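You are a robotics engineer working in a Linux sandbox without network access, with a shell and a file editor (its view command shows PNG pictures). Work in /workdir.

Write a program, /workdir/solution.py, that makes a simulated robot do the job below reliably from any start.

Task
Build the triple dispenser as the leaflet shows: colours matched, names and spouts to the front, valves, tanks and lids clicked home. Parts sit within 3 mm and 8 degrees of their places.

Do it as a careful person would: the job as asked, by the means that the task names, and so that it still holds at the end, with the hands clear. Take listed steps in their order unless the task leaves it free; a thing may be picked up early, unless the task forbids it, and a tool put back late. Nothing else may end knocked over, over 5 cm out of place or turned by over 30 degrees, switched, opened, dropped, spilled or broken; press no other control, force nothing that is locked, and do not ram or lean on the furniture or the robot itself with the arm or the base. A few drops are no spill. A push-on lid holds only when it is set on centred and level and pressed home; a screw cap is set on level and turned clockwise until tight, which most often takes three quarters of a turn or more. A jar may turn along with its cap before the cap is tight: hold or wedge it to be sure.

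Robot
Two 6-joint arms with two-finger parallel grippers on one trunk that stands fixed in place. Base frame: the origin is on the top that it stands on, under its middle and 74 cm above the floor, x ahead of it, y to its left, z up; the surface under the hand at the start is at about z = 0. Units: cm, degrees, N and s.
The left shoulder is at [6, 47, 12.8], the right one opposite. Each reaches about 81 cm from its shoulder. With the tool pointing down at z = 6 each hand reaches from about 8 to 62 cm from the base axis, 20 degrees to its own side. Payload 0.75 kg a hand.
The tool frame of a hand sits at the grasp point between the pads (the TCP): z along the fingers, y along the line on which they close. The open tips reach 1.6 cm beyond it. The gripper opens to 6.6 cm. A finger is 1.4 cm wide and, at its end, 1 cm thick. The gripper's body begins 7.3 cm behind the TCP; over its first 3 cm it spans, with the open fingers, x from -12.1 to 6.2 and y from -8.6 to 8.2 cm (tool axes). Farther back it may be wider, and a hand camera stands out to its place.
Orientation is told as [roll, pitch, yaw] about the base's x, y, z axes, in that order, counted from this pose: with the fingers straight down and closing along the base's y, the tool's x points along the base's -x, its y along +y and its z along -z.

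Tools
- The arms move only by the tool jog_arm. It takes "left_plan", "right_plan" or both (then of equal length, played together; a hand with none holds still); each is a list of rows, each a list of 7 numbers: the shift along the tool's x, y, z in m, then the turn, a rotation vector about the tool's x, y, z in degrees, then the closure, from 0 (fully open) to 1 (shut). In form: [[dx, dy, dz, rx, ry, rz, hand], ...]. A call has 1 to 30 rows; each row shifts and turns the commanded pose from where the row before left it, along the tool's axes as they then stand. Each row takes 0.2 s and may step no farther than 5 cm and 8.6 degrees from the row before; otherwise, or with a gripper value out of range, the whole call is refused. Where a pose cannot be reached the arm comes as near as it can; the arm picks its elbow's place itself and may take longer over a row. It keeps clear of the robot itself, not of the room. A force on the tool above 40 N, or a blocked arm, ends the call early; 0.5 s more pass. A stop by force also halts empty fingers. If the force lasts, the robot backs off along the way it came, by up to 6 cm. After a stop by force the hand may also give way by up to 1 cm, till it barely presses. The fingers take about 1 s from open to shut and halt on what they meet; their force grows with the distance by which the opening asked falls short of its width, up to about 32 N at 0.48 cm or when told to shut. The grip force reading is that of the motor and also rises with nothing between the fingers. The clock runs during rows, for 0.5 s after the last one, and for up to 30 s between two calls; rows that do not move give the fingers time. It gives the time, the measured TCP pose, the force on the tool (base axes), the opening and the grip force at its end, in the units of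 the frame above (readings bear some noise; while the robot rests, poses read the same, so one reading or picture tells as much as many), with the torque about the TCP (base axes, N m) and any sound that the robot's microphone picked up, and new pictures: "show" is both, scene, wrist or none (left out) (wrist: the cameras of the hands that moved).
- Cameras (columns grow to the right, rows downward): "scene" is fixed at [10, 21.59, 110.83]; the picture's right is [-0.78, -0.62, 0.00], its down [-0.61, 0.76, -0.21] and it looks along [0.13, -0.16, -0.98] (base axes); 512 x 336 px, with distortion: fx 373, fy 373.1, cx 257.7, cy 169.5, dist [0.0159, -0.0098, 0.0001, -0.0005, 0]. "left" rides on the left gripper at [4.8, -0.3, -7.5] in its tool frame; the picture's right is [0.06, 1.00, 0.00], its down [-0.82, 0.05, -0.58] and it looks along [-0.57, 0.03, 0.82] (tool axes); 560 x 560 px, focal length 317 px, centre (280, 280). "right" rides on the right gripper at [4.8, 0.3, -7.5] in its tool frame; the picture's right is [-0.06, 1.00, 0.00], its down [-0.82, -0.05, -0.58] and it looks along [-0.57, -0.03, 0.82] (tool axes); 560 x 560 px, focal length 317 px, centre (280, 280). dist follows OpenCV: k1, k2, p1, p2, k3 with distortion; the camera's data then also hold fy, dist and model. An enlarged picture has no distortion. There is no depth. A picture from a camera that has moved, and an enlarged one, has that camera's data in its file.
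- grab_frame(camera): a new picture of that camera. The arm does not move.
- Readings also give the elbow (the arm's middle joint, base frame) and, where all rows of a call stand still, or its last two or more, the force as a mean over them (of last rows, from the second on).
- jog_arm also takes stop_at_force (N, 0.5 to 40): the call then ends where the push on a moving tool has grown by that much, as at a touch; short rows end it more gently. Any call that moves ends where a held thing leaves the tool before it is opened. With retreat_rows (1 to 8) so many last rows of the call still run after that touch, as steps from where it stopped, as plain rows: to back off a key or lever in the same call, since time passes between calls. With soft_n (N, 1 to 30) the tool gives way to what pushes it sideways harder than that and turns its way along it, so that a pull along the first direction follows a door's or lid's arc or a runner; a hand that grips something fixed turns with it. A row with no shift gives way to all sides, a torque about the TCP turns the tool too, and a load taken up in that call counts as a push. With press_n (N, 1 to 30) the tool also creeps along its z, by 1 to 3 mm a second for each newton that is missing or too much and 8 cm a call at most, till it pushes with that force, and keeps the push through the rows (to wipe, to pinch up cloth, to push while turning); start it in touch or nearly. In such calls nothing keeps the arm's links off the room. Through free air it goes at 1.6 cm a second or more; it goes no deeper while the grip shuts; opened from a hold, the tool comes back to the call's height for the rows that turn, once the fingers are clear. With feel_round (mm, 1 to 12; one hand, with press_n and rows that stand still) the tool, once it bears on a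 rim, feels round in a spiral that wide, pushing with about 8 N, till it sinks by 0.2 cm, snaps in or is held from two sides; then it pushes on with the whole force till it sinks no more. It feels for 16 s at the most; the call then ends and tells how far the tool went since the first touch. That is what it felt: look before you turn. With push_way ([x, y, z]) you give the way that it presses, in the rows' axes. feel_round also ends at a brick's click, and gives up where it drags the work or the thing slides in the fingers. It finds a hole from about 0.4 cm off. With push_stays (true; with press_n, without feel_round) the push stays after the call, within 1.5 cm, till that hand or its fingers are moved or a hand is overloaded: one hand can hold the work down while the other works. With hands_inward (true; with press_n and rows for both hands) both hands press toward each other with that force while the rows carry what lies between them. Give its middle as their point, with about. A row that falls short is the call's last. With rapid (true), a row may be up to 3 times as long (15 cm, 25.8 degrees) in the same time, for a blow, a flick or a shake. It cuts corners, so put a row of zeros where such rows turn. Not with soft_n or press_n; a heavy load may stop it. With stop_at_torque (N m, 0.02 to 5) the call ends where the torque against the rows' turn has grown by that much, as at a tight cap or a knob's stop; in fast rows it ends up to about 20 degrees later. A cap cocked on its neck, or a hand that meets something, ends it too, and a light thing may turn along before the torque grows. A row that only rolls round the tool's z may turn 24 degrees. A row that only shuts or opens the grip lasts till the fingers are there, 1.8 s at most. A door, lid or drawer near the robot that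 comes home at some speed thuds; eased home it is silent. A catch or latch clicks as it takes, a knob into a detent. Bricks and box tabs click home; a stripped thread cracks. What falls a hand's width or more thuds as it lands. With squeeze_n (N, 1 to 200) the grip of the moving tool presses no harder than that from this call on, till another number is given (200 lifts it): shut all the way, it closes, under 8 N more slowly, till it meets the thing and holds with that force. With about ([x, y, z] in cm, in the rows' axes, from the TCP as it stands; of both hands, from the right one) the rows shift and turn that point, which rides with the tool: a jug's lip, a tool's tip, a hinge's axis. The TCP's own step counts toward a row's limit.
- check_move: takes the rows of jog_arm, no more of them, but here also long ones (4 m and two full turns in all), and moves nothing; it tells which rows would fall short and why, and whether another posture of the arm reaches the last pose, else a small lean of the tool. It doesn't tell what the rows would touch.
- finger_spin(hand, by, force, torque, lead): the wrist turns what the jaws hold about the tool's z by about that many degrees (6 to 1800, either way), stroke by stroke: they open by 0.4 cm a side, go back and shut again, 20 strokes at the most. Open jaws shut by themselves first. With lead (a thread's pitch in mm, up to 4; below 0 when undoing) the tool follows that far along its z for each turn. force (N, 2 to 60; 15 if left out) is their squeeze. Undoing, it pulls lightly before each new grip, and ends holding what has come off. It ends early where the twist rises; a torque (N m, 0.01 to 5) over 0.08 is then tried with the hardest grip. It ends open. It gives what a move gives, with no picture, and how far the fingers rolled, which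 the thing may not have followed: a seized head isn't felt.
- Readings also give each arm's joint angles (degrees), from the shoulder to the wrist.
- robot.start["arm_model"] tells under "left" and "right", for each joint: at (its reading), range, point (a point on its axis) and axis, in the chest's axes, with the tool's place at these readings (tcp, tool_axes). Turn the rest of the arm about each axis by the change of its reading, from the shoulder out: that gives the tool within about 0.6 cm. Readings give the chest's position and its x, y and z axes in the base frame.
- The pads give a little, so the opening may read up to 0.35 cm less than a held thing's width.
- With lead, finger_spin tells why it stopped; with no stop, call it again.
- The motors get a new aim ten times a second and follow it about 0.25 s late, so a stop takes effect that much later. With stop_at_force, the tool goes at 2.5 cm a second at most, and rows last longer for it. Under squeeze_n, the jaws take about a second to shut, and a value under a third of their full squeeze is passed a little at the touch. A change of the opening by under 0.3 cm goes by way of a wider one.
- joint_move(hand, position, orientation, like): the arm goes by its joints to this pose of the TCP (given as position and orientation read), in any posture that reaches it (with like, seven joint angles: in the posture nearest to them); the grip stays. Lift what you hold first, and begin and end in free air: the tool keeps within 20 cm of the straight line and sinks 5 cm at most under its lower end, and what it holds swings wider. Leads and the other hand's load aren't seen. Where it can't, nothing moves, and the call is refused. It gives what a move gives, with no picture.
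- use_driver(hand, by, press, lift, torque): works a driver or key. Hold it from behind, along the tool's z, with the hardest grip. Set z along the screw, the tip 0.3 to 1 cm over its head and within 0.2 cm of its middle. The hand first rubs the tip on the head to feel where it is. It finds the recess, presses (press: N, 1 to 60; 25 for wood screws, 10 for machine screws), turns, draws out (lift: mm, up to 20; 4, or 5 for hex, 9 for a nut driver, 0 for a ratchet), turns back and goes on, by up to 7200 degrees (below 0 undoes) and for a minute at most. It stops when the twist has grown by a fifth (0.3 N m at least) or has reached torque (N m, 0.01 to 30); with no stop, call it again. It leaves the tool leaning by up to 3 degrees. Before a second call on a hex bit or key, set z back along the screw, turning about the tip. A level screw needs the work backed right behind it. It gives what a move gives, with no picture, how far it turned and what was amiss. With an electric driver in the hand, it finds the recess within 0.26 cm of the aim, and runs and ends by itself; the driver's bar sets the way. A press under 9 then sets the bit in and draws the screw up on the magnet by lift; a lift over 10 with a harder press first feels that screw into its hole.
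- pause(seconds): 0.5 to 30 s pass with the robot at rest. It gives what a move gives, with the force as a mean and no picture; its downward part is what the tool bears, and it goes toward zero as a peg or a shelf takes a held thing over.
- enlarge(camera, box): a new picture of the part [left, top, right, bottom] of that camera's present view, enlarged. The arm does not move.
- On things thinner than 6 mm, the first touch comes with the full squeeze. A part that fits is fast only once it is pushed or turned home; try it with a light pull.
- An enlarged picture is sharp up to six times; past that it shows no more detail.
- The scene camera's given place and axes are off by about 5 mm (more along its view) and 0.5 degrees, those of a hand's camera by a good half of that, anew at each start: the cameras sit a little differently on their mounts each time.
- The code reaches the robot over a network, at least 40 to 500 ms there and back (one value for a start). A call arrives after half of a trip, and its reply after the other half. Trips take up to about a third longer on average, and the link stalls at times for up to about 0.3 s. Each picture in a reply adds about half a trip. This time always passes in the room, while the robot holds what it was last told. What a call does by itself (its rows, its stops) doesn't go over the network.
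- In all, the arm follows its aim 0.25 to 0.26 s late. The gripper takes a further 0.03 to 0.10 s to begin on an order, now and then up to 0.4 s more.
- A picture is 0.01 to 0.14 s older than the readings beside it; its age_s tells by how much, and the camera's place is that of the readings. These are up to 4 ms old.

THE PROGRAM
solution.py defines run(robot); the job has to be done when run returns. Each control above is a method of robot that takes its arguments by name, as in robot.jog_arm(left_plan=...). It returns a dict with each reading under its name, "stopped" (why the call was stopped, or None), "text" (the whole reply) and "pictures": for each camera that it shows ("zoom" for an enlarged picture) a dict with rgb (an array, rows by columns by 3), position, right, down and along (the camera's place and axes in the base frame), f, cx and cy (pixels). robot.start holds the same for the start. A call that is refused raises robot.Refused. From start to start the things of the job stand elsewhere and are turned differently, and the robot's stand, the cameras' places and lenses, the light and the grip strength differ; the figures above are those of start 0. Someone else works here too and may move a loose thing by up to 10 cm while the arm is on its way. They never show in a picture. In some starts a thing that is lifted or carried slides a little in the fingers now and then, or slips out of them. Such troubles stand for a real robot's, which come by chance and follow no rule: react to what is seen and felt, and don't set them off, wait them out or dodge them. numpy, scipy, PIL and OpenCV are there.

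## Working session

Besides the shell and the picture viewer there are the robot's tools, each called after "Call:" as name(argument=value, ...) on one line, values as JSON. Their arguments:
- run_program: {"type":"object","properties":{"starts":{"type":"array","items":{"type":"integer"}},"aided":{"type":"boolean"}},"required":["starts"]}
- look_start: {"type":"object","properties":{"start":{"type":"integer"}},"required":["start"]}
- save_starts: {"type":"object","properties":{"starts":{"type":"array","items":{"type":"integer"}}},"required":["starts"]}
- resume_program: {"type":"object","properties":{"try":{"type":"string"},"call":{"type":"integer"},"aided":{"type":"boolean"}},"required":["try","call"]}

Start 0 reads:
clock: 0.0
left_position: [36.38, 20.71, 22.24]
left_orientation: [0.5, 0.5, -0.1]
left_contact_force: [0.7, -0.1, -0.6]
left_wrist_torque: [-0.03, -0.02, 0.0]
left_grip_width: 6.6
left_grip_force: 0.1
left_joint angles: [40.9, 8.7, 0.0, 80.1, 0.0, 91.9, 40.8]
left_elbow: [13.98, 40.19, 41.38]
right_position: [35.06, -5.21, 22.11]
right_orientation: [-0.6, 0.5, 0.0]
right_contact_force: [1.0, 0.6, 0.9]
right_wrist_torque: [0.02, -0.01, 0.01]
right_grip_width: 6.6
right_grip_force: 0.0
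right_joint angles: [55.2, 35.8, 0.0, 37.9, 0.0, 107.1, 55.1]
right_elbow: [18.92, -28.8, 33.77]
chest position: [-0.0, -0.0, 12.79]
chest axes: [[1.0, 0.0, 0.0], [0.0, 1.0, 0.0], [0.0, 0.0, 1.0]]
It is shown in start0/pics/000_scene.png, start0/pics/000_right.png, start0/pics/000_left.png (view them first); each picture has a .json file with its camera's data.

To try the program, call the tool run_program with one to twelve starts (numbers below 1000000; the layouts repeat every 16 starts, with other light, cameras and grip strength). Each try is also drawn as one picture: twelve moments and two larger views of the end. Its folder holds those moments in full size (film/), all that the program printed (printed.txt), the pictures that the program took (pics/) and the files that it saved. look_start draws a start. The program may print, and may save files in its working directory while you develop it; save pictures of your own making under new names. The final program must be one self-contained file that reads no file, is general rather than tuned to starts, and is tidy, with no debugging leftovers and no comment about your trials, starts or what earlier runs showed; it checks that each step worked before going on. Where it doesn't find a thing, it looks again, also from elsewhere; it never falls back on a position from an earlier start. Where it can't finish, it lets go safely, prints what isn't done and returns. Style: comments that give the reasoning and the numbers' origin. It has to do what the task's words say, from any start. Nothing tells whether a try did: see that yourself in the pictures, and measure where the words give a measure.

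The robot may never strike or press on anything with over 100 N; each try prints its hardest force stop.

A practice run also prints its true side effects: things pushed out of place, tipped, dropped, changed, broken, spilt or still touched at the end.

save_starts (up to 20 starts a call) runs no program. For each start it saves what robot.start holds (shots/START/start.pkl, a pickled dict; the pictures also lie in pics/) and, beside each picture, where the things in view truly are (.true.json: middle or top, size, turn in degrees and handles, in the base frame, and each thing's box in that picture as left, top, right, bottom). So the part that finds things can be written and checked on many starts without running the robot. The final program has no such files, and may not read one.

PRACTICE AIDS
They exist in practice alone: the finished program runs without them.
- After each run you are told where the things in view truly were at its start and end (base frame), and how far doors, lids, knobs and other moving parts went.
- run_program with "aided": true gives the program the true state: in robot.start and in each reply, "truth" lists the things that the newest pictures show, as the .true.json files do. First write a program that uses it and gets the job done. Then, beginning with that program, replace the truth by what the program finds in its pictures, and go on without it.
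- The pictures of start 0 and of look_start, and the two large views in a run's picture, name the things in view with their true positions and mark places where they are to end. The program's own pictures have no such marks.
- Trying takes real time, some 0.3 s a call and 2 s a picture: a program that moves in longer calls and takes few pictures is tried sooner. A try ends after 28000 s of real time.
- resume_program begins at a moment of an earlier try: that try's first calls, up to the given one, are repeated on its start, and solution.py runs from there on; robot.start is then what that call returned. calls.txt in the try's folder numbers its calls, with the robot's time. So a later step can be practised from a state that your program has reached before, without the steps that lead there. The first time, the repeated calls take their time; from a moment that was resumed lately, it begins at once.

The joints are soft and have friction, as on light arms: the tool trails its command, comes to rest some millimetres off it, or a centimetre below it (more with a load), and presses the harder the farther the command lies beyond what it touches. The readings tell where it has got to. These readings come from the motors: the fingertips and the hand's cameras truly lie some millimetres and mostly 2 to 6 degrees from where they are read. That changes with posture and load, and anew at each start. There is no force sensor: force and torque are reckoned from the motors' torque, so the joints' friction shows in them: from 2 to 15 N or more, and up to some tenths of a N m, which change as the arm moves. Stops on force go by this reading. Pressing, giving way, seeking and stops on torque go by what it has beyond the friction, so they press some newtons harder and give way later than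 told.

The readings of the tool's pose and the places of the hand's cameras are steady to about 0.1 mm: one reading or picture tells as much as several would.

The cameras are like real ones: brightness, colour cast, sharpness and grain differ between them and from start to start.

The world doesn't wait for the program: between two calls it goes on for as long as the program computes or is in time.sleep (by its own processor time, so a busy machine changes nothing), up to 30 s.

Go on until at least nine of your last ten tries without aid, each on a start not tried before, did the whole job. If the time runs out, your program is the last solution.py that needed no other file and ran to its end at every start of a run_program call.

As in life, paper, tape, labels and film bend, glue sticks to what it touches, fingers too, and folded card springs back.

```bash
cd /workdir; ls -laR . | head -60; cat start0/pics/*.json; nproc; free -g; python3 -V
```

```text
.:
total 16
drwxr-xr-x  4 agent agent 4096 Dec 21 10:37 .
drwxr-xr-x 22 root  root  4096 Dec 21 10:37 ..
drwxr-xr-x  2 agent agent 4096 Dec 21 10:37 pics
drwxr-xr-x  3 agent agent 4096 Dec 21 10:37 start0

./pics:
total 8
drwxr-xr-x 2 agent agent 4096 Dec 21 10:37 .
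drwxr-xr-x 4 agent agent 4096 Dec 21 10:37 ..

./start0:
total 12
drwxr-xr-x 3 agent agent 4096 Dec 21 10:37 .
drwxr-xr-x 4 agent agent 4096 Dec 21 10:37 ..
drwxr-xr-x 2 agent agent 4096 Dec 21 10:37 pics

./start0/pics:
total 1012
drwxr-xr-x 2 agent agent   4096 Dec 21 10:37 .
drwxr-xr-x 3 agent agent   4096 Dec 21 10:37 ..
-rw-r--r-- 1 agent agent    195 Jan  1  1970 000_left.json
-rw-r--r-- 1 agent agent 388840 Jan  1  1970 000_left.png
-rw-r--r-- 1 agent agent    195 Jan  1  1970 000_right.json
-rw-r--r-- 1 agent agent 372214 Jan  1  1970 000_right.png
-rw-r--r-- 1 agent agent    274 Jan  1  1970 000_scene.json
-rw-r--r-- 1 agent agent 253897 Jan  1  1970 000_scene.png
{"position": [31.66, 20.43, 29.75], "right": [-0.0575, 0.9984, 0.0082], "down": [0.8223, 0.0427, 0.5674], "along": [0.5661, 0.0393, -0.8234], "f": 317.0, "cx": 280.0, "cy": 280.0, "age_s": 0.036}{"position": [30.31, -4.88, 29.58], "right": [0.0595, 0.9982, -0.0122], "down": [0.822, -0.0421, 0.568], "along": [0.5665, -0.0439, -0.8229], "f": 317.0, "cx": 280.0, "cy": 280.0, "age_s": 0.029}{"position": [10.0, 21.59, 110.83], "right": [-0.7806, -0.625, 0.0], "down": [-0.6114, 0.7637, -0.2072], "along": [0.1295, -0.1618, -0.9783], "f": 373.0, "cx": 257.7, "cy": 169.5, "fy": 373.1, "dist": [0.0159, -0.0098, 0.0001, -0.0005, 0], "model": "radial", "age_s": 0.024}2
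               total        used        free      shared  buff/cache   available
Mem:               3           0           3           0           0           3
Swap:              0           0           0
Python 3.13.15
```

View /workdir/start0/pics/000_scene.png

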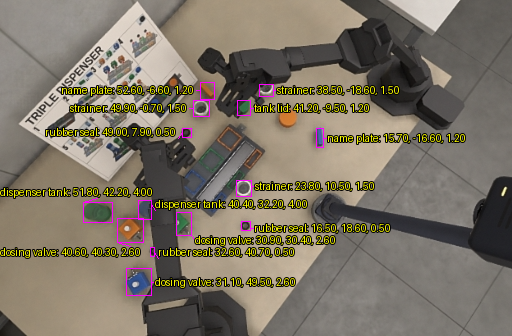

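View /workdir/start0/pics/000_right.png

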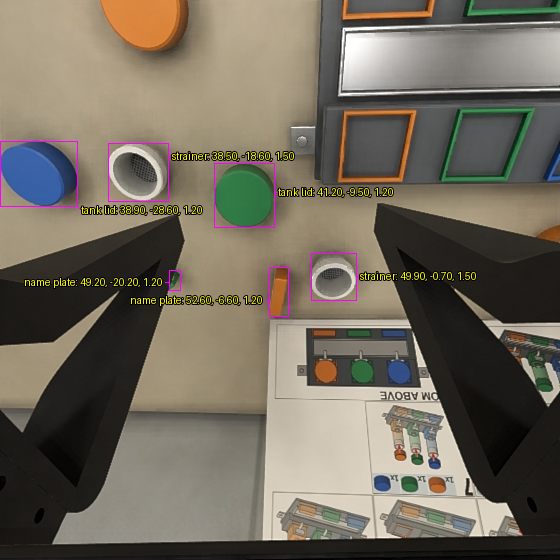

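View /workdir/start0/pics/000_left.png

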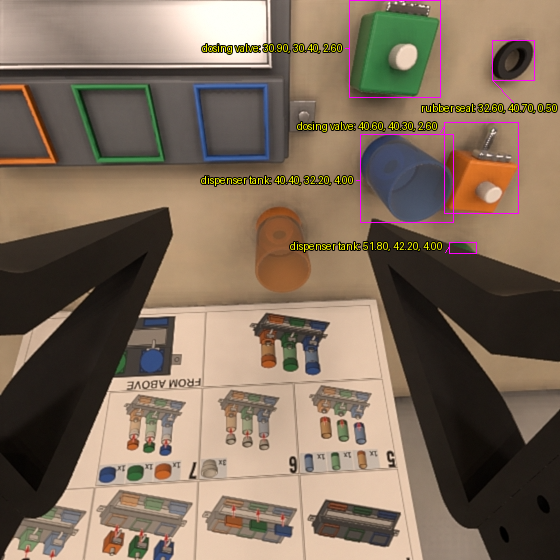

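Call:
save_starts(starts=[0,1,2,3,4,5,6,7,8,9,10,11,12,13,14,15])

```text
shots/0: start.pkl, pics/000_scene.true.json, pics/000_right.true.json, pics/000_left.true.json
shots/1: start.pkl, pics/000_scene.true.json, pics/000_right.true.json, pics/000_left.true.json
shots/2: start.pkl, pics/000_scene.true.json, pics/000_right.true.json, pics/000_left.true.json
shots/3: start.pkl, pics/000_scene.true.json, pics/000_right.true.json, pics/000_left.true.json
shots/4: start.pkl, pics/000_scene.true.json, pics/000_right.true.json, pics/000_left.true.json
shots/5: start.pkl, pics/000_scene.true.json, pics/000_right.true.json, pics/000_left.true.json
shots/6: start.pkl, pics/000_scene.true.json, pics/000_right.true.json, pics/000_left.true.json
shots/7: start.pkl, pics/000_scene.true.json, pics/000_right.true.json, pics/000_left.true.json
shots/8: start.pkl, pics/000_scene.true.json, pics/000_right.true.json, pics/000_left.true.json
shots/9: start.pkl, pics/000_scene.true.json, pics/000_right.true.json, pics/000_left.true.json
shots/10: start.pkl, pics/000_scene.true.json, pics/000_right.true.json, pics/000_left.true.json
shots/11: start.pkl, pics/000_scene.true.json, pics/000_right.true.json, pics/000_left.true.json
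shots/12: start.pkl, pics/000_scene.true.json, pics/000_right.true.json, pics/000_left.true.json
shots/13: start.pkl, pics/000_scene.true.json, pics/000_right.true.json, pics/000_left.true.json
shots/14: start.pkl, pics/000_scene.true.json, pics/000_right.true.json, pics/000_left.true.json
shots/15: start.pkl, pics/000_scene.true.json, pics/000_right.true.json, pics/000_left.true.json
```

```bash
cd /workdir; ls -R shots | head -30; cat shots/0/pics/*.true.json; python3 -c "
import pickle
d=pickle.load(open('shots/0/start.pkl','rb'))
for k,v in d.items():
    if k=='pictures': print({c:{kk:(vv if kk!='rgb' else vv.shape) for kk,vv in p.items()} for c,p in v.items()})
    else: print(k,':',v)
"; pip list 2>/dev/null
```

```text
shots:
0
1
10
11
12
13
14
15
2
3
4
5
6
7
8
9

shots/0:
pics
start.pkl

shots/0/pics:
000_left.json
000_left.png
000_left.true.json
000_right.json
000_right.png
000_right.true.json
000_scene.json
{"time_s": 0.0, "things": [{"name": "name plate", "centre": [15.7, -16.6, 1.2], "size": [5.4, 1.4, 2.4], "yaw": 131.0, "tilt": 0, "foot_top_z": [0.0, 2.4]}, {"name": "rubber seal", "centre": [16.5, 18.6, 0.5], "size": [2.6, 2.6, 0.9], "yaw": 110.0, "tilt": 0, "foot_top_z": [0.0, 0.9]}, {"name": "strainer", "centre": [23.8, 10.5, 1.5], "size": [4.7, 4.7, 3.0], "yaw": 38.0, "tilt": 0, "foot_top_z": [0.0, 3.0]}, {"name": "name plate", "centre": [49.2, -20.2, 1.2], "size": [5.4, 1.4, 2.4], "yaw": -143.0, "tilt": 0, "foot_top_z": [0.0, 2.4]}, {"name": "rubber seal", "centre": [49.0, 7.9, 0.5], "size": [2.6, 2.6, 0.9], "yaw": -74.0, "tilt": 0, "foot_top_z": [0.0, 0.9]}, {"name": "strainer", "centre": [49.9, -0.7, 1.5], "size": [4.7, 4.7, 3.0], "yaw": -83.0, "tilt": 0, "foot_top_z": [0.0, 3.0]}, {"name": "name plate", "centre": [52.6, -6.6, 1.2], "size": [5.4, 1.4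, 2.4], "yaw": -10.0, "tilt": 0, "foot_top_z": [0.0, 2.4]}, {"name": "rubber seal", "centre": [32.6, 40.7, 0.5], "size": [2.6, 2.6, 0.9], "yaw": -85.0, "tilt": 0, "foot_top_z": [0.0, 0.9], "box": [492, 40, 534, 80]}, {"name": "strainer", "centre": [38.5, -18.6, 1.5], "size": [4.7, 4.7, 3.0], "yaw": -115.0, "tilt": 0, "foot_top_z": [0.0, 3.0]}, {"name": "dosing valve", "centre": [31.1, 49.5, 2.6], "size": [4.6, 7.2, 5.2], "yaw": 72.0, "tilt": 0, "foot_top_z": [0.0, 5.2]}, {"name": "dispenser tank", "centre": [40.4, 32.2, 4.0], "size": [4.8, 4.8, 8.0], "yaw": -92.0, "tilt": 0, "foot_top_z": [0.0, 8.0], "box": [360, 134, 453, 222]}, {"name": "tank lid", "centre": [38.9, -28.6, 1.2], "size": [5.4, 5.4, 2.4], "yaw": 55.0, "tilt": 0, "foot_top_z": [0.0, 2.4]}, {"name": "dosing valve", "centre": [30.9, 30.4, 2.6], "size": [4.6, 7.2, 5.2], "yaw": -95.0, "tilt": 0, "foot_top_z": [0.0, 5.2], "box": [349, 0, 440, 97]}, {"name": "dispenser tank", "centre": [51.8, 42.2, 4.0], "size": [4.8, 4.8, 8.0], "yaw": -171.0, "tilt": 0, "foot_top_z": [0.0, 8.0], "box": [449, 242, 476, 253]}, {"name": "tank lid", "centre": [41.2, -9.5, 1.2], "size": [5.4, 5.4, 2.4], "yaw": -82.0, "tilt": 0, "foot_top_z": [0.0, 2.4]}, {"name": "dosing valve", "centre": [40.6, 40.3, 2.6], "size": [4.6, 7.2, 5.2], "yaw": -96.0, "tilt": 0, "foot_top_z": [0.0, 5.2], "box": [444, 122, 518, 213]}]}{"time_s": 0.0, "things": [{"name": "name plate", "centre": [15.7, -16.6, 1.2], "size": [5.4, 1.4, 2.4], "yaw": 131.0, "tilt": 0, "foot_top_z": [0.0, 2.4]}, {"name": "rubber seal", "centre": [16.5, 18.6, 0.5], "size": [2.6, 2.6, 0.9], "yaw": 110.0, "tilt": 0, "foot_top_z": [0.0, 0.9]}, {"name": "strainer", "centre": [23.8, 10.5, 1.5], "size": [4.7, 4.7, 3.0], "yaw": 38.0, "tilt": 0, "foot_top_z": [0.0, 3.0]}, {"name": "name plate",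 "centre": [49.2, -20.2, 1.2], "size": [5.4, 1.4, 2.4], "yaw": -143.0, "tilt": 0, "foot_top_z": [0.0, 2.4], "box": [169, 270, 180, 290]}, {"name": "rubber seal", "centre": [49.0, 7.9, 0.5], "size": [2.6, 2.6, 0.9], "yaw": -74.0, "tilt": 0, "foot_top_z": [0.0, 0.9]}, {"name": "strainer", "centre": [49.9, -0.7, 1.5], "size": [4.7, 4.7, 3.0], "yaw": -83.0, "tilt": 0, "foot_top_z": [0.0, 3.0], "box": [311, 253, 356, 300]}, {"name": "name plate", "centre": [52.6, -6.6, 1.2], "size": [5.4, 1.4, 2.4], "yaw": -10.0, "tilt": 0, "foot_top_z": [0.0, 2.4], "box": [269, 267, 288, 316]}, {"name": "rubber seal", "centre": [32.6, 40.7, 0.5], "size": [2.6, 2.6, 0.9], "yaw": -85.0, "tilt": 0, "foot_top_z": [0.0, 0.9]}, {"name": "strainer", "centre": [38.5, -18.6, 1.5], "size": [4.7, 4.7, 3.0], "yaw": -115.0, "tilt": 0, "foot_top_z": [0.0, 3.0], "box": [108, 143, 168, 201]}, {"name": "dosing valve", "centre": [31.1, 49.5, 2.6], "size": [4.6, 7.2, 5.2], "yaw": 72.0, "tilt": 0, "foot_top_z": [0.0, 5.2]}, {"name": "dispenser tank", "centre": [40.4, 32.2, 4.0], "size": [4.8, 4.8, 8.0], "yaw": -92.0, "tilt": 0, "foot_top_z": [0.0, 8.0]}, {"name": "tank lid", "centre": [38.9, -28.6, 1.2], "size": [5.4, 5.4, 2.4], "yaw": 55.0, "tilt": 0, "foot_top_z": [0.0, 2.4], "box": [0, 141, 77, 206]}, {"name": "dosing valve", "centre": [30.9, 30.4, 2.6], "size": [4.6, 7.2, 5.2], "yaw": -95.0, "tilt": 0, "foot_top_z": [0.0, 5.2]}, {"name": "dispenser tank", "centre": [51.8, 42.2, 4.0], "size": [4.8, 4.8, 8.0], "yaw": -171.0, "tilt": 0, "foot_top_z": [0.0, 8.0]}, {"name": "tank lid", "centre": [41.2, -9.5, 1.2], "size": [5.4, 5.4, 2.4], "yaw": -82.0, "tilt": 0, "foot_top_z": [0.0, 2.4], "box": [214, 163, 274, 227]}, {"name": "dosing valve", "centre": [40.6, 40.3, 2.6], "size": [4.6, 7.2, 5.2], "yaw": -96.0, "tilt":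 0, "foot_top_z": [0.0, 5.2]}]}{"time_s": 0.0, "things": [{"name": "name plate", "centre": [15.7, -16.6, 1.2], "size": [5.4, 1.4, 2.4], "yaw": 131.0, "tilt": 0, "foot_top_z": [0.0, 2.4], "box": [316, 128, 323, 147]}, {"name": "rubber seal", "centre": [16.5, 18.6, 0.5], "size": [2.6, 2.6, 0.9], "yaw": 110.0, "tilt": 0, "foot_top_z": [0.0, 0.9], "box": [241, 221, 250, 230]}, {"name": "strainer", "centre": [23.8, 10.5, 1.5], "size": [4.7, 4.7, 3.0], "yaw": 38.0, "tilt": 0, "foot_top_z": [0.0, 3.0], "box": [236, 180, 251, 196]}, {"name": "name plate", "centre": [49.2, -20.2, 1.2], "size": [5.4, 1.4, 2.4], "yaw": -143.0, "tilt": 0, "foot_top_z": [0.0, 2.4]}, {"name": "rubber seal", "centre": [49.0, 7.9, 0.5], "size": [2.6, 2.6, 0.9], "yaw": -74.0, "tilt": 0, "foot_top_z": [0.0, 0.9], "box": [182, 128, 191, 137]}, {"name": "strainer", "centre": [49.9, -0.7, 1.5], "size": [4.7, 4.7, 3.0], "yaw": -83.0, "tilt": 0, "foot_top_z": [0.0, 3.0], "box": [193, 100, 209, 116]}, {"name": "name plate", "centre": [52.6, -6.6, 1.2], "size": [5.4, 1.4, 2.4], "yaw": -10.0, "tilt": 0, "foot_top_z": [0.0, 2.4], "box": [200, 82, 214, 99]}, {"name": "rubber seal", "centre": [32.6, 40.7, 0.5], "size": [2.6, 2.6, 0.9], "yaw": -85.0, "tilt": 0, "foot_top_z": [0.0, 0.9], "box": [150, 247, 154, 256]}, {"name": "strainer", "centre": [38.5, -18.6, 1.5], "size": [4.7, 4.7, 3.0], "yaw": -115.0, "tilt": 0, "foot_top_z": [0.0, 3.0], "box": [259, 84, 273, 96]}, {"name": "dosing valve", "centre": [31.1, 49.5, 2.6], "size": [4.6, 7.2, 5.2], "yaw": 72.0, "tilt": 0, "foot_top_z": [0.0, 5.2], "box": [126, 268, 151, 295]}, {"name": "dispenser tank", "centre": [40.4, 32.2, 4.0], "size": [4.8, 4.8, 8.0], "yaw": -92.0, "tilt": 0, "foot_top_z": [0.0, 8.0], "box": [138, 200, 151, 219]}, {"name": "tank lid", "centre": [38.9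, -28.6, 1.2], "size": [5.4, 5.4, 2.4], "yaw": 55.0, "tilt": 0, "foot_top_z": [0.0, 2.4]}, {"name": "dosing valve", "centre": [30.9, 30.4, 2.6], "size": [4.6, 7.2, 5.2], "yaw": -95.0, "tilt": 0, "foot_top_z": [0.0, 5.2], "box": [176, 212, 191, 235]}, {"name": "dispenser tank", "centre": [51.8, 42.2, 4.0], "size": [4.8, 4.8, 8.0], "yaw": -171.0, "tilt": 0, "foot_top_z": [0.0, 8.0], "box": [83, 202, 112, 222]}, {"name": "tank lid", "centre": [41.2, -9.5, 1.2], "size": [5.4, 5.4, 2.4], "yaw": -82.0, "tilt": 0, "foot_top_z": [0.0, 2.4], "box": [237, 100, 250, 115]}, {"name": "dosing valve", "centre": [40.6, 40.3, 2.6], "size": [4.6, 7.2, 5.2], "yaw": -96.0, "tilt": 0, "foot_top_z": [0.0, 5.2], "box": [117, 218, 143, 242]}]}stopped : None
text : clock: 0.0
left_position: [36.38, 20.71, 22.24]
left_orientation: [0.5, 0.5, -0.1]
left_contact_force: [0.7, -0.1, -0.6]
left_wrist_torque: [-0.03, -0.02, 0.0]
left_grip_width: 6.6
left_grip_force: 0.1
left_joint angles: [40.9, 8.7, 0.0, 80.1, 0.0, 91.9, 40.8]
left_elbow: [13.98, 40.19, 41.38]
right_position: [35.06, -5.21, 22.11]
right_orientation: [-0.6, 0.5, 0.0]
right_contact_force: [1.0, 0.6, 0.9]
right_wrist_torque: [0.02, -0.01, 0.01]
right_grip_width: 6.6
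right_grip_force: 0.0
right_joint angles: [55.2, 35.8, 0.0, 37.9, 0.0, 107.1, 55.1]
right_elbow: [18.92, -28.8, 33.77]
chest position: [-0.0, -0.0, 12.79]
chest axes: [[1.0, 0.0, 0.0], [0.0, 1.0, 0.0], [0.0, 0.0, 1.0]]
clock : 0.0
left_position : [36.38, 20.71, 22.24]
left_orientation : [0.5, 0.5, -0.1]
left_contact_force : [0.7, -0.1, -0.6]
left_wrist_torque : [-0.03, -0.02, 0.0]
left_grip_width : 6.6
left_grip_force : 0.1
left_joint angles : [40.9, 8.7, 0.0, 80.1, 0.0, 91.9, 40.8]
left_elbow : [13.98, 40.19, 41.38]
right_position : [35.06, -5.21, 22.11]
right_orientation : [-0.6, 0.5, 0.0]
right_contact_force : [1.0, 0.6, 0.9]
right_wrist_torque : [0.02, -0.01, 0.01]
right_grip_width : 6.6
right_grip_force : 0.0
right_joint angles : [55.2, 35.8, 0.0, 37.9, 0.0, 107.1, 55.1]
right_elbow : [18.92, -28.8, 33.77]
chest position : [-0.0, -0.0, 12.79]
chest axes : [[1.0, 0.0, 0.0], [0.0, 1.0, 0.0], [0.0, 0.0, 1.0]]
{'scene': {'position': array([ 10.  ,  21.59, 110.83]), 'right': array([-0.7806, -0.625 ,  0.    ]), 'down': array([-0.6114,  0.7637, -0.2072]), 'along': array([ 0.1295, -0.1618, -0.9783]), 'f': 373.0, 'cx': 257.7, 'cy': 169.5, 'fy': 373.1, 'dist': array([ 0.0159, -0.0098,  0.0001, -0.0005,  0.    ]), 'model': 'radial', 'age_s': 0.024, 'rgb': (336, 512, 3)}, 'right': {'position': array([30.31, -4.88, 29.58]), 'right': array([ 0.0595,  0.9982, -0.0122]), 'down': array([ 0.822 , -0.0421,  0.568 ]), 'along': array([ 0.5665, -0.0439, -0.8229]), 'f': 317.0, 'cx': 280.0, 'cy': 280.0, 'age_s': 0.029, 'rgb': (560, 560, 3)}, 'left': {'position': array([31.66, 20.43, 29.75]), 'right': array([-0.0575,  0.9984,  0.0082]), 'down': array([0.8223, 0.0427, 0.5674]), 'along': array([ 0.5661,  0.0393, -0.8234]), 'f': 317.0, 'cx': 280.0, 'cy': 280.0, 'age_s': 0.036, 'rgb': (560, 560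, 3)}}
arm_model : {'left': {'at': [40.89, 8.67, 0.0, 80.13, -0.02, 91.91, 40.76], 'range': [[-175.0, 175.0], [-104.0, 70.0], [0.0, 0.0], [2.0, 178.0], [-175.0, 175.0], [-105.0, 126.0], [-175.0, 175.0]], 'point': [[6.0, 47.0, -4.8], [6.0, 47.0, 0.0], [6.0, 47.0, 0.0], [13.87, 40.19, 28.76], [28.98, 27.1, 29.18], [36.54, 20.55, 29.39], [36.45, 20.64, 18.92]], 'axis': [[0.0, 0.0, -1.0], [0.6547, 0.7559, 0.0], [0.0, 0.0, 0.0], [0.6547, 0.7559, 0.0], [-0.7558, 0.6545, -0.0209], [0.6546, 0.7559, 0.0004], [0.009, -0.0084, 0.9999]], 'slides': [False, False, False, False, False, False, False], 'tcp': [36.37, 20.72, 9.42], 'tool_axes': [[-1.0, 0.0014, 0.0083], [0.0015, 1.0, 0.0084], [-0.0083, 0.0084, -0.9999]]}, 'right': {'at': [55.19, 35.77, 0.0, 37.94, 0.05, 107.09, 55.11], 'range': [[-175.0, 175.0], [-104.0, 70.0], [0.0, 0.0], [2.0, 178.0], [-175.0, 175.0], [-105.0, 126.0], [-175.0, 175.0]], 'point': [[6.0, -47.0, -4.8], [6.0, -47.0, 0.0], [6.0, -47.0, 0.0], [18.77, -28.64, 20.86], [29.73, -12.87, 26.47], [35.21, -4.99, 29.28], [35.12, -5.11, 18.81]], 'axis': [[0.0, 0.0, 1.0], [-0.821, 0.5709, 0.0], [0.0, 0.0, 0.0], [-0.821, 0.5709, 0.0], [0.548, 0.7881, 0.2805], [-0.8212, 0.5707, 0.0008], [-0.0087, -0.0111, -0.9999]], 'slides': [False, False, False, False, False, False, False], 'tcp': [35.04, -5.22, 9.31], 'tool_axes': [[-1.0, -0.0008, 0.0079], [-0.0009, 0.9999, -0.0111], [-0.0079, -0.0111, -0.9999]]}}
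```

```bash
cd /workdir; cat > montage.py <<'E'
import sys, cv2, numpy as np
def montage(files, cols, out, scale=1.0, labels=None):
    ims=[cv2.imread(f) if isinstance(f,str) else f for f in files]
    ims=[cv2.resize(i,None,fx=scale,fy=scale,interpolation=cv2.INTER_AREA if scale<1 else cv2.INTER_CUBIC) for i in ims]
    h=max(i.shape[0] for i in ims); w=max(i.shape[1] for i in ims)
    rows=(len(ims)+cols-1)//cols
    M=np.zeros((rows*h,cols*w,3),np.uint8)
    for k,i in enumerate(ims):
        r,c=divmod(k,cols); M[r*h:r*h+i.shape[0],c*w:c*w+i.shape[1]]=i
        lab=labels[k] if labels else (files[k].split('/')[-1] if isinstance(files[k],str) else str(k))
        cv2.putText(M,lab,(c*w+3,r*h+14),0,0.5,(0,255,255),1)
    cv2.imwrite(out,M)
if __name__=='__main__':
    montage(sys.argv[4:],int(sys.argv[2]),sys.argv[1],float(sys.argv[3]))
E
mkdir -p v; python3 -c "
from montage import *
montage(['shots/%d/pics/000_scene.png'%i for i in range(16)],4,'v/a.png',1.0,[str(i) for i in range(16)])
"; python3 -c "import numpy,scipy,cv2,PIL;print(numpy.__version__,scipy.__version__,cv2.__version__,PIL.__version__)"; python3 -c "import matplotlib"; python3 -c "import torch"; python3 -c "import sklearn"; which gcc g++
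```

```text
2.3.5 1.16.1 4.12.0 12.3.0Traceback (most recent call last):
  File "<string>", line 1, in <module>
    import matplotlib
ModuleNotFoundError: No module named 'matplotlib'
Traceback (most recent call last):
  File "<string>", line 1, in <module>
    import torch
ModuleNotFoundError: No module named 'torch'
Traceback (most recent call last):
  File "<string>", line 1, in <module>
    import sklearn
ModuleNotFoundError: No module named 'sklearn'
which: no gcc in (/usr/local/sbin:/usr/local/bin:/usr/sbin:/usr/bin:/sbin:/bin)
which: no g++ in (/usr/local/sbin:/usr/local/bin:/usr/sbin:/usr/bin:/sbin:/bin)
```

View /workdir/v/a.png

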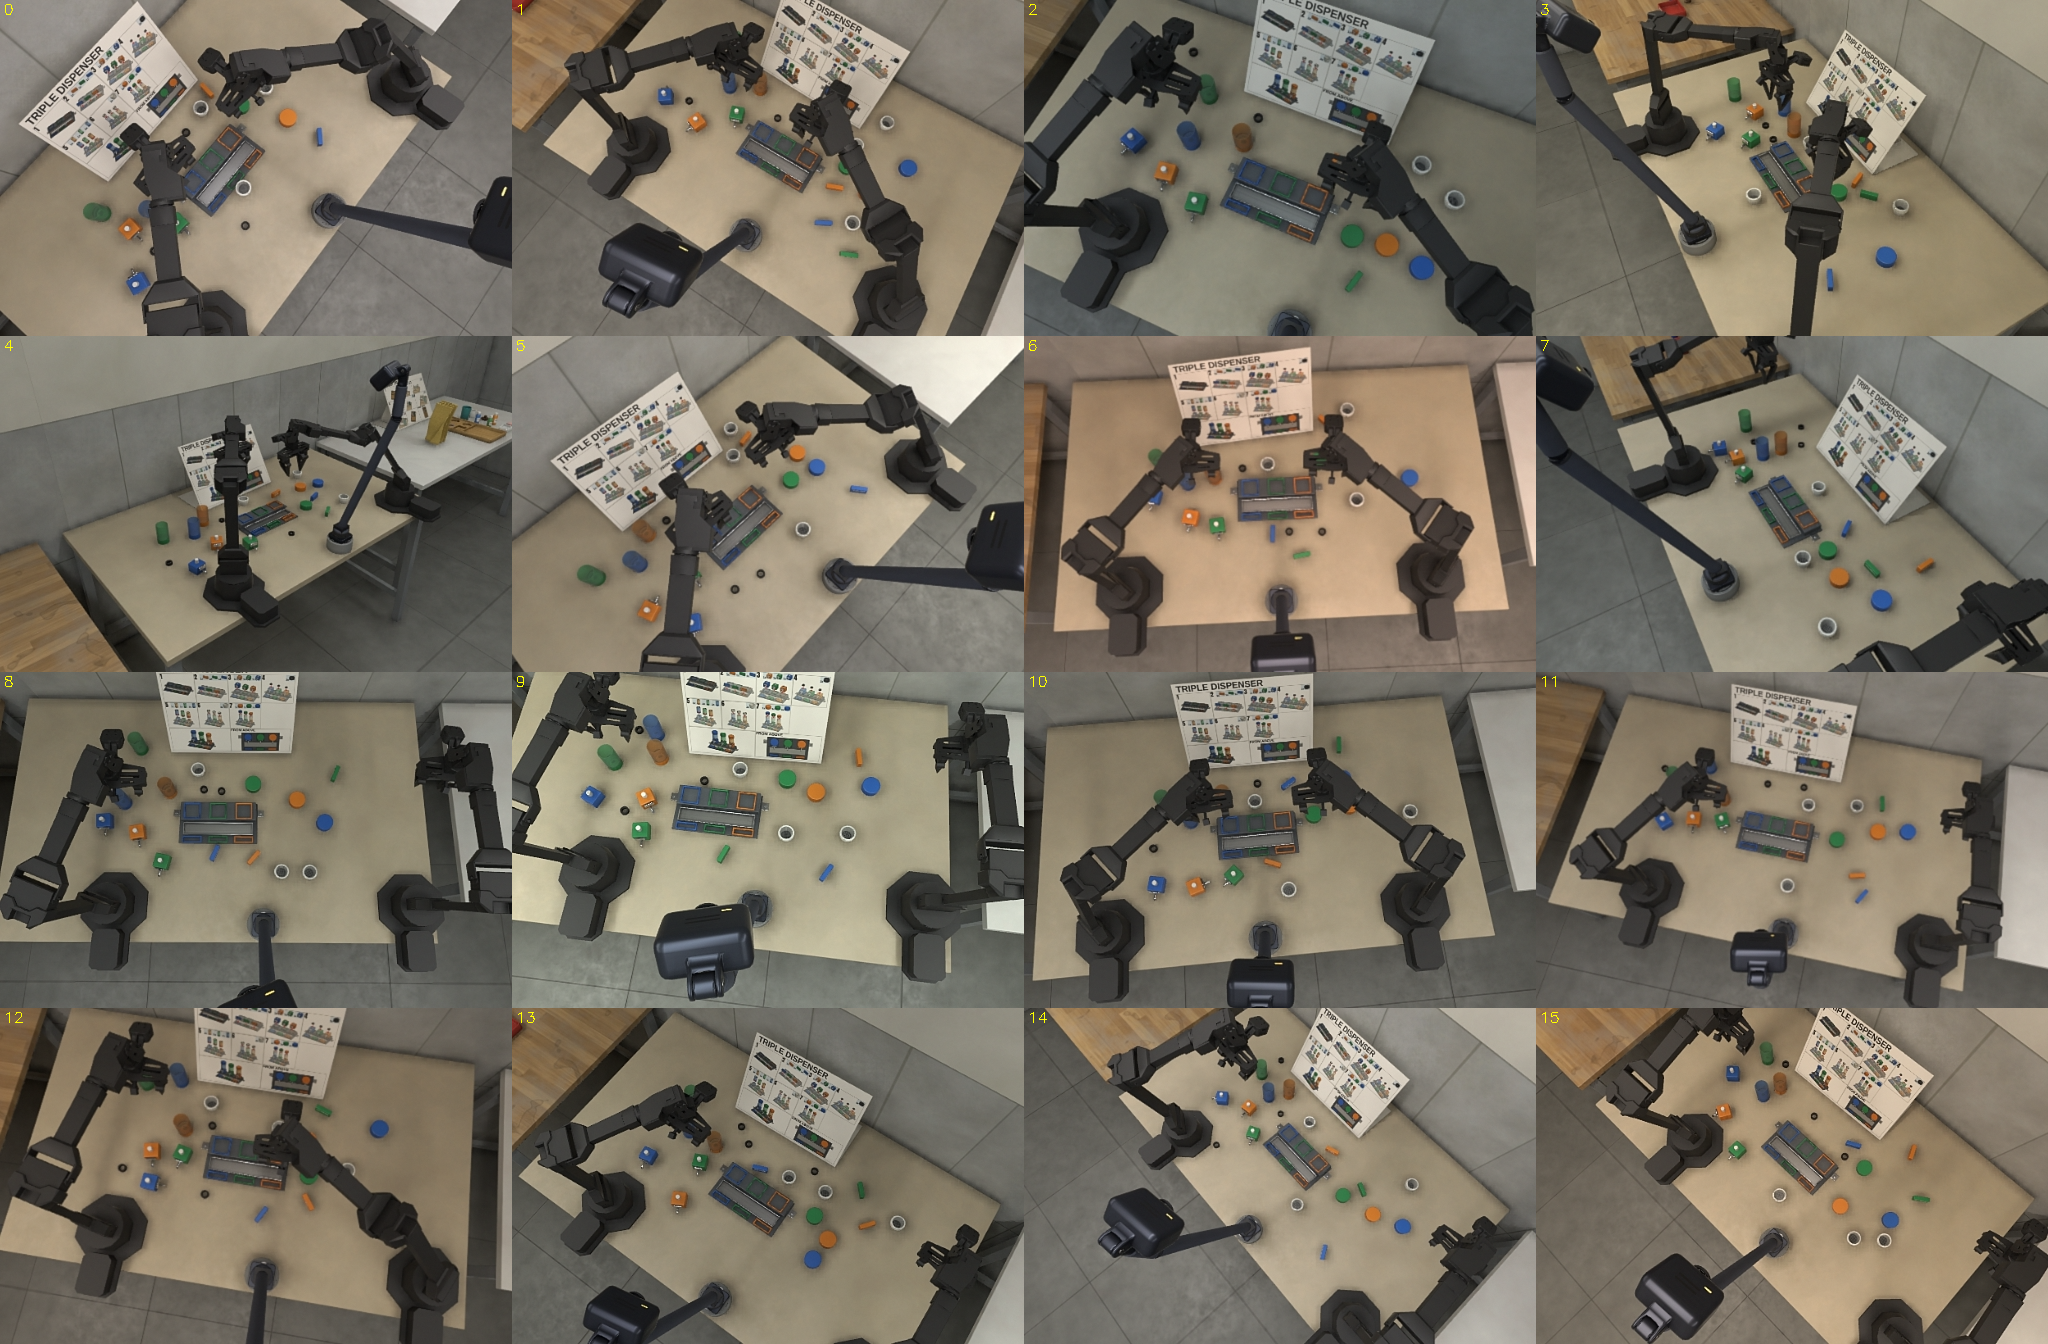

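```bash
cd /workdir; python3 -c "
import pickle,json,numpy as np
for i in range(16):
    d=pickle.load(open('shots/%d/start.pkl'%i,'rb'))
    s=d['pictures']['scene']
    print(i,'L',d['left_position'],d['left_orientation'],'R',d['right_position'],d['right_orientation'],'chest',d['chest position'],'scene',s['position'],s['f'],s['dist'][:2], d['pictures']['left']['f'],d['pictures']['right']['f'],d['arm_model']['left']['point'][1],d['arm_model']['right']['point'][1])
    T={}
    for c in ('scene','left','right'):
        for t in json.load(open('shots/%d/pics/000_%s.true.json'%(i,c)))['things']:
            T[(t['name'],tuple(t['centre']))]=t
    by={}
    for t in T.values(): by.setdefault(t['name'],[]).append((t['centre'][0],t['centre'][1],t['yaw']))
    for k in sorted(by): print('    ',k,by[k])
"
cat > solution.py <<'E'
import cv2, numpy as np
def run(robot):
    def sv(n,r):
        cv2.imwrite(n+'.png',r['pictures']['zoom']['rgb'][:,:,::-1]); print(n,r['text'],{k:v for k,v in r['pictures']['zoom'].items() if k!='rgb'},r['pictures']['zoom']['rgb'].shape)
    sv('z_leaf',robot.enlarge(camera='scene',box=[130,0,340,110]))
    sv('z_leaf1',robot.enlarge(camera='scene',box=[160,0,250,50]))
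    sv('z_leaf2',robot.enlarge(camera='scene',box=[240,0,330,50]))
    sv('z_leaf3',robot.enlarge(camera='scene',box=[160,40,250,90]))
    sv('z_leaf4',robot.enlarge(camera='scene',box=[240,40,330,95]))
    sv('z_base',robot.enlarge(camera='scene',box=[150,100,270,180]))
    sv('z_valves',robot.enlarge(camera='scene',box=[60,90,160,180]))
E
```

```text
0 L [36.38, 20.71, 22.24] [0.5, 0.5, -0.1] R [35.06, -5.21, 22.11] [-0.6, 0.5, 0.0] chest [-0.0, -0.0, 12.79] scene [ 10.    21.59 110.83] 373.0 [ 0.0159 -0.0098] 317.0 317.0 [6.0, 47.0, 0.0] [6.0, -47.0, 0.0]
     dispenser tank [(40.4, 32.2, -92.0), (51.8, 42.2, -171.0)]
     dosing valve [(31.1, 49.5, 72.0), (30.9, 30.4, -95.0), (40.6, 40.3, -96.0)]
     name plate [(15.7, -16.6, 131.0), (49.2, -20.2, -143.0), (52.6, -6.6, -10.0)]
     rubber seal [(16.5, 18.6, 110.0), (49.0, 7.9, -74.0), (32.6, 40.7, -85.0)]
     strainer [(23.8, 10.5, 38.0), (49.9, -0.7, -83.0), (38.5, -18.6, -115.0)]
     tank lid [(38.9, -28.6, 55.0), (41.2, -9.5, -82.0)]
1 L [34.56, 23.65, 22.22] [0.5, 0.5, 0.0] R [28.64, -4.68, 26.6] [-0.7, 0.4, 0.1] chest [0.0, -0.01, 12.81] scene [ -5.19 -11.26 110.57] 347.8 [ 0.0159 -0.0098] 317.0 317.0 [6.0, 47.0, 0.0] [6.0, -47.0, 0.0]
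     dispenser tank [(40.8, 33.2, -65.0), (55.1, 39.7, 177.0)]
     dosing valve [(26.4, 50.3, 126.0), (31.5, 24.4, -70.0), (21.9, 35.2, -110.0)]
     name plate [(16.1, -18.5, 119.0), (11.8, -29.9, -66.0), (28.1, -16.0, 112.0)]
     rubber seal [(39.6, 12.6, 169.0), (28.7, 42.5, 70.0), (44.1, 44.1, 79.0)]
     strainer [(20.7, -26.2, -81.0), (44.3, -15.2, -53.0), (56.9, -20.2, 43.0)]
     tank lid [(46.6, -33.4, -57.0), (36.6, -16.0, -91.0)]
2 L [30.67, 38.85, 30.02] [0.2, 0.3, 0.0] R [29.0, -1.0, 22.0] [-0.8, 0.4, 0.1] chest [-0.0, 0.01, 12.81] scene [ -1.48  -0.26 110.56] 449.1 [ 0.0159 -0.0098] 317.0 317.0 [6.0, 47.0, 0.0] [6.0, -47.0, 0.0]
     dispenser tank [(33.9, 42.4, -87.0), (48.1, 44.2, -105.0), (38.9, 29.5, -120.0)]
     dosing valve [(26.6, 56.5, -108.0), (17.6, 32.9, -79.0), (21.9, 43.6, -81.0)]
     name plate [(41.2, 0.3, -171.0), (16.5, -9.5, 164.0), (42.3, 5.5, 2.0)]
     rubber seal [(59.2, 54.8, 148.0), (47.2, 29.0, -23.0)]
     strainer [(50.4, -15.4, -110.0), (44.7, -25.7, -166.0), (47.7, -7.2, 91.0)]
     tank lid [(25.7, -23.2, -142.0), (26.4, -5.5, -80.0)]
3 L [36.17, 21.2, 22.17] [0.5, 0.5, 0.1] R [33.95, -10.05, 22.05] [-0.7, 0.3, 0.0] chest [-0.0, 0.01, 12.82] scene [-10.51 -75.55 106.98] 449.1 [ 0.0159 -0.0098] 317.0 317.0 [6.0, 47.0, 0.0] [6.0, -47.0, 0.0]
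     dispenser tank [(47.5, 38.3, -104.0), (34.8, 54.8, -98.0), (45.2, 26.7, -104.0)]
     dosing valve [(19.6, 38.5, -64.0), (28.7, 29.0, -72.0), (36.1, 41.7, -74.0)]
     name plate [(25.9, -28.7, 62.0), (51.5, -9.8, 132.0), (51.8, -3.0, -152.0)]
     rubber seal [(37.2, 27.1, 146.0), (38.0, 34.9, 89.0)]
     strainer [(20.1, 6.1, -56.0), (46.7, 18.3, -60.0), (56.8, -18.5, 5.0)]
     tank lid [(43.1, -30.0, 62.0), (43.9, -4.4, -117.0)]
4 L [32.01, 26.99, 29.08] [0.4, 0.5, 0.0] R [28.91, -1.9, 22.04] [-0.7, 0.4, 0.1] chest [-0.02, 0.0, 12.79] scene [-89.4  115.3  103.73] 449.1 [ 0.0159 -0.0098] 317.0 317.0 [6.0, 47.0, 0.0] [6.0, -47.0, 0.0]
     dispenser tank [(42.4, 39.6, -62.0), (47.5, 51.0, -162.0)]
     dosing valve [(22.1, 50.5, -78.0), (21.3, 26.7, -96.0), (29.7, 37.5, -121.0)]
     name plate [(32.7, -19.8, 107.0), (19.8, -14.7, -59.0), (46.2, -7.8, -81.0)]
     rubber seal [(33.3, 56.7, 90.0), (18.3, 8.4, 143.0), (44.7, 24.4, -62.0)]
     strainer [(22.1, -27.9, -103.0), (53.4, -28.7, -129.0), (49.9, 8.5, -125.0)]
     tank lid [(40.8, -30.7, 103.0), (29.5, -11.2, -14.0)]
5 L [28.22, 21.48, 28.7] [0.4, 0.3, 0.0] R [34.71, -6.86, 22.06] [-0.6, 0.5, 0.1] chest [0.0, -0.0, 12.8] scene [ -0.32  29.51 110.08] 365.2 [ 0.0159 -0.0098] 317.0 317.0 [6.0, 47.0, 0.0] [6.0, -47.0, 0.0]
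     dispenser tank [(45.4, 39.7, -64.0), (51.0, 51.0, -111.0)]
     dosing valve [(19.7, 40.0, -124.0), (30.4, 30.7, -94.0), (32.5, 44.5, 21.0)]
     name plate [(14.1, -26.2, -143.0), (45.7, -29.6, -103.0), (54.3, -13.4, 102.0)]
     rubber seal [(17.3, 15.7, -140.0), (50.7, 24.9, -133.0), (19.4, 24.3, 120.0)]
     strainer [(17.5, -2.9, -115.0), (51.9, -5.5, 165.0), (60.3, -12.2, -9.0)]
     tank lid [(29.3, -22.6, 87.0), (32.2, -13.1, -77.0)]
6 L [35.42, 22.31, 22.27] [0.4, 0.5, 0.0] R [32.36, -14.54, 26.85] [-0.5, 0.4, 0.1] chest [0.0, -0.01, 12.81] scene [ -6.19  -0.24 142.33] 449.1 [ 0.0159 -0.0098] 317.0 317.0 [6.0, 47.0, 0.0] [6.0, -47.0, 0.0]
     dispenser tank [(39.7, 29.1, -65.0), (47.2, 38.1, -124.0)]
     dosing valve [(34.2, 40.4, -105.0), (23.3, 19.3, -84.0), (26.4, 28.2, -104.0)]
     name plate [(21.3, 1.8, 176.0), (14.0, -7.1, -82.0), (59.2, -17.5, 41.0)]
     rubber seal [(21.4, -14.1, 20.0), (22.0, -3.5, -147.0), (44.2, 11.0, 52.0)]
     strainer [(62.9, -25.4, -171.0), (44.5, 2.5, -62.0), (31.0, -25.8, -126.0)]
     tank lid [(37.8, -44.0, 33.0), (45.0, -14.1, -109.0)]
7 L [35.99, 42.57, 32.76] [0.2, 0.6, 0.0] R [39.58, -47.05, 20.47] [-0.1, 0.5, 0.1] chest [-0.0, -0.01, 12.79] scene [ -5.36 -50.96  93.58] 361.7 [ 0.0159 -0.0098] 317.0 317.0 [6.0, 47.0, 0.0] [6.0, -47.0, 0.0]
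     dispenser tank [(33.5, 41.5, -85.0), (34.8, 59.5, -91.0)]
     dosing valve [(19.5, 52.2, -107.0), (21.8, 34.7, -66.0), (23.0, 44.3, -97.0)]
     name plate [(41.3, -1.7, 35.0), (39.6, -17.1, -85.0), (53.7, -23.6, 4.0)]
     rubber seal [(54.4, 49.4, 102.0), (49.1, 40.0, -53.0), (34.0, 50.5, 107.0)]
     strainer [(18.9, -25.4, -148.0), (42.2, 16.5, -70.0), (23.6, -4.8, -179.0)]
     tank lid [(36.0, -26.0, -84.0), (31.9, -5.5, -83.0)]
8 L [33.92, 37.08, 26.59] [0.2, 0.4, 0.0] R [39.62, -47.02, 20.53] [-0.1, 0.4, 0.2] chest [-0.0, 0.02, 12.8] scene [  0.33   2.26 118.06] 361.9 [ 0.0159 -0.0098] 317.0 317.0 [6.0, 47.0, 0.0] [6.0, -47.0, 0.0]
     dispenser tank [(39.9, 46.9, -78.0), (59.8, 42.8, -105.0), (43.9, 31.9, -135.0)]
     dosing valve [(31.6, 52.1, -84.0), (18.3, 32.9, -102.0), (27.9, 41.0, -80.0)]
     name plate [(22.6, 15.8, -23.0), (50.8, -24.7, 159.0), (21.2, 3.1, -40.0)]
     rubber seal [(44.4, 14.3, 138.0), (44.9, 20.4, -51.0)]
     strainer [(51.4, 22.3, 1.0), (16.6, -5.8, 77.0), (16.5, -14.9, 121.0)]
     tank lid [(33.3, -20.4, -42.0), (46.7, 3.5, 59.0)]
9 L [36.73, 39.65, 24.62] [0.2, 0.5, -0.1] R [39.59, -46.93, 20.5] [0.1, 0.5, -0.1] chest [0.0, 0.0, 12.81] scene [-12.38  -5.82 112.63] 394.4 [ 0.0159 -0.0098] 317.0 317.0 [6.0, 47.0, 0.0] [6.0, -47.0, 0.0]
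     dispenser tank [(52.1, 38.6, -4.0), (40.4, 49.9, -109.0)]
     dosing valve [(28.5, 54.3, 157.0), (17.6, 36.0, -80.0), (28.2, 36.2, -57.0)]
     name plate [(12.8, -19.1, 150.0), (14.9, 11.2, 158.0), (51.0, -26.4, 9.0)]
     rubber seal [(25.1, 43.2, -89.0), (37.8, 20.8, -171.0), (53.1, 44.7, -74.0)]
     strainer [(23.0, -6.3, 94.0), (25.0, -24.3, 62.0), (42.0, 10.0, -102.0)]
     tank lid [(41.5, -30.6, -176.0), (41.0, -4.8, -107.0)]
10 L [33.32, 12.12, 22.17] [0.5, 0.4, -0.1] R [31.02, -17.12, 26.14] [-0.5, 0.3, 0.0] chest [0.01, -0.0, 12.82] scene [-10.66  -2.78 140.49] 449.1 [ 0.0159 -0.0098] 317.0 317.0 [6.0, 47.0, 0.0] [6.0, -47.0, 0.0]
     dispenser tank [(39.8, 21.3, -84.0), (46.4, 29.1, -79.0)]
     dosing valve [(18.3, 32.6, -102.0), (19.4, 9.3, -139.0), (18.1, 19.2, 17.0)]
     name plate [(49.9, -11.7, -57.0), (62.6, -30.4, 174.0), (23.1, -4.1, 67.0)]
     rubber seal [(51.3, -1.4, -23.0), (31.7, 33.7, 176.0), (46.4, 16.1, -177.0)]
     strainer [(44.2, -0.2, -130.0), (14.1, -8.3, 142.0), (35.9, -50.2, 23.0)]
     tank lid [(49.9, -30.2, -53.0), (38.3, -19.0, 133.0)]
11 L [29.42, 29.84, 29.91] [0.3, 0.4, 0.0] R [39.61, -46.95, 20.46] [0.0, 0.6, -0.1] chest [-0.01, -0.0, 12.81] scene [-17.21  -5.73 151.15] 449.1 [ 0.0159 -0.0098] 317.0 317.0 [6.0, 47.0, 0.0] [6.0, -47.0, 0.0]
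     dispenser tank [(54.5, 39.5, -112.0), (46.5, 50.1, -101.0)]
     dosing valve [(30.9, 50.6, 137.0), (33.2, 29.0, -62.0), (31.6, 39.4, -82.0)]
     name plate [(17.8, -23.3, 150.0), (53.0, -25.2, -170.0), (24.6, -20.6, 104.0)]
     rubber seal [(53.9, 3.9, -169.0), (50.7, 56.0, -76.0), (52.5, 17.2, 21.0)]
     strainer [(49.8, -16.3, -50.0), (16.0, 2.0, 50.0), (46.5, 0.8, 20.0)]
     tank lid [(44.1, -35.7, -118.0), (36.1, -11.5, 175.0)]
12 L [43.56, 37.87, 22.29] [0.2, 0.5, -0.1] R [29.01, -0.01, 22.0] [-0.8, 0.3, 0.1] chest [0.0, 0.0, 12.79] scene [  3.93   2.6  113.6 ] 365.5 [ 0.0159 -0.0098] 317.0 317.0 [6.0, 47.0, 0.0] [6.0, -47.0, 0.0]
     dispenser tank [(57.3, 36.2, -86.0), (54.5, 47.3, -63.0)]
     dosing valve [(21.7, 37.0, -4.0), (30.9, 30.5, -103.0), (30.3, 39.6, -79.0)]
     name plate [(17.5, 3.0, -28.0), (54.1, -11.5, -109.0), (23.6, -10.6, -144.0)]
     rubber seal [(25.0, 48.5, 35.0), (43.5, 23.2, -110.0), (21.0, 21.3, -178.0)]
     strainer [(50.3, 24.6, -146.0), (45.4, 1.8, -66.0), (35.1, -21.1, -72.0)]
     tank lid [(50.7, -29.9, -25.0), (31.9, -9.7, -67.0)]
13 L [30.8, 28.35, 30.54] [0.2, 0.5, 0.0] R [39.6, -47.03, 20.48] [-0.2, 0.6, 0.2] chest [-0.01, 0.01, 12.81] scene [ -1.62 -21.15 143.83] 449.1 [ 0.0159 -0.0098] 317.0 317.0 [6.0, 47.0, 0.0] [6.0, -47.0, 0.0]
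     dispenser tank [(40.8, 42.3, -4.0), (51.3, 48.7, 9.0)]
     dosing valve [(23.9, 47.5, -80.0), (32.2, 31.1, -66.0), (17.7, 28.5, -62.0)]
     name plate [(43.3, 13.6, -69.0), (56.3, -18.7, 40.0), (47.0, -26.5, 141.0)]
     rubber seal [(53.4, -2.1, -44.0), (48.9, 22.4, -58.0), (53.0, 28.5, 157.0)]
     strainer [(48.5, -9.3, 121.0), (53.0, -34.3, -77.0), (46.0, 3.6, 178.0)]
     tank lid [(27.4, -18.0, 84.0), (39.8, -10.7, -81.0)]
14 L [28.81, 34.51, 34.53] [0.1, 0.3, 0.0] R [39.57, -46.96, 20.43] [0.0, 0.6, 0.1] chest [-0.01, -0.01, 12.78] scene [ -0.62 -18.02 116.79] 309.0 [ 0.0159 -0.0098] 317.0 317.0 [6.0, 47.0, 0.0] [6.0, -47.0, 0.0]
     dispenser tank [(42.0, 37.5, -177.0), (46.9, 47.7, -87.0)]
     dosing valve [(25.8, 50.2, -136.0), (24.8, 27.8, -59.0), (30.8, 38.3, -82.0)]
     name plate [(15.1, -24.1, -147.0), (42.3, -16.9, 66.0), (44.9, 2.1, -71.0)]
     rubber seal [(40.6, 28.3, -116.0), (11.9, 35.0, -78.0), (58.1, 47.8, 65.0)]
     strainer [(46.2, 16.9, 22.0), (57.7, -28.2, -150.0), (19.5, -5.0, -97.0)]
     tank lid [(43.5, -36.8, 82.0), (35.2, -13.8, 34.0)]
15 L [34.27, 47.16, 28.92] [-0.1, 0.5, -0.2] R [39.57, -46.95, 20.47] [0.1, 0.5, 0.0] chest [-0.0, -0.01, 12.8] scene [  4.02  -6.41 116.22] 331.9 [ 0.0159 -0.0098] 317.0 317.0 [6.0, 47.0, 0.0] [6.0, -47.0, 0.0]
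     dispenser tank [(35.9, 41.4, -92.0), (47.9, 51.1, -98.0)]
     dosing valve [(34.9, 56.4, 133.0), (12.9, 32.7, -90.0), (19.8, 47.3, -121.0)]
     name plate [(44.7, 4.0, 117.0), (46.2, -26.2, -56.0), (57.2, -13.1, 23.0)]
     rubber seal [(39.5, 3.3, -15.0), (43.2, 22.0, 27.0), (51.1, 44.5, 177.0)]
     strainer [(12.9, 10.2, -65.0), (26.4, -26.0, -171.0), (19.8, -18.2, 87.0)]
     tank lid [(33.3, -23.3, -90.0), (40.9, -4.6, -84.0)]
```

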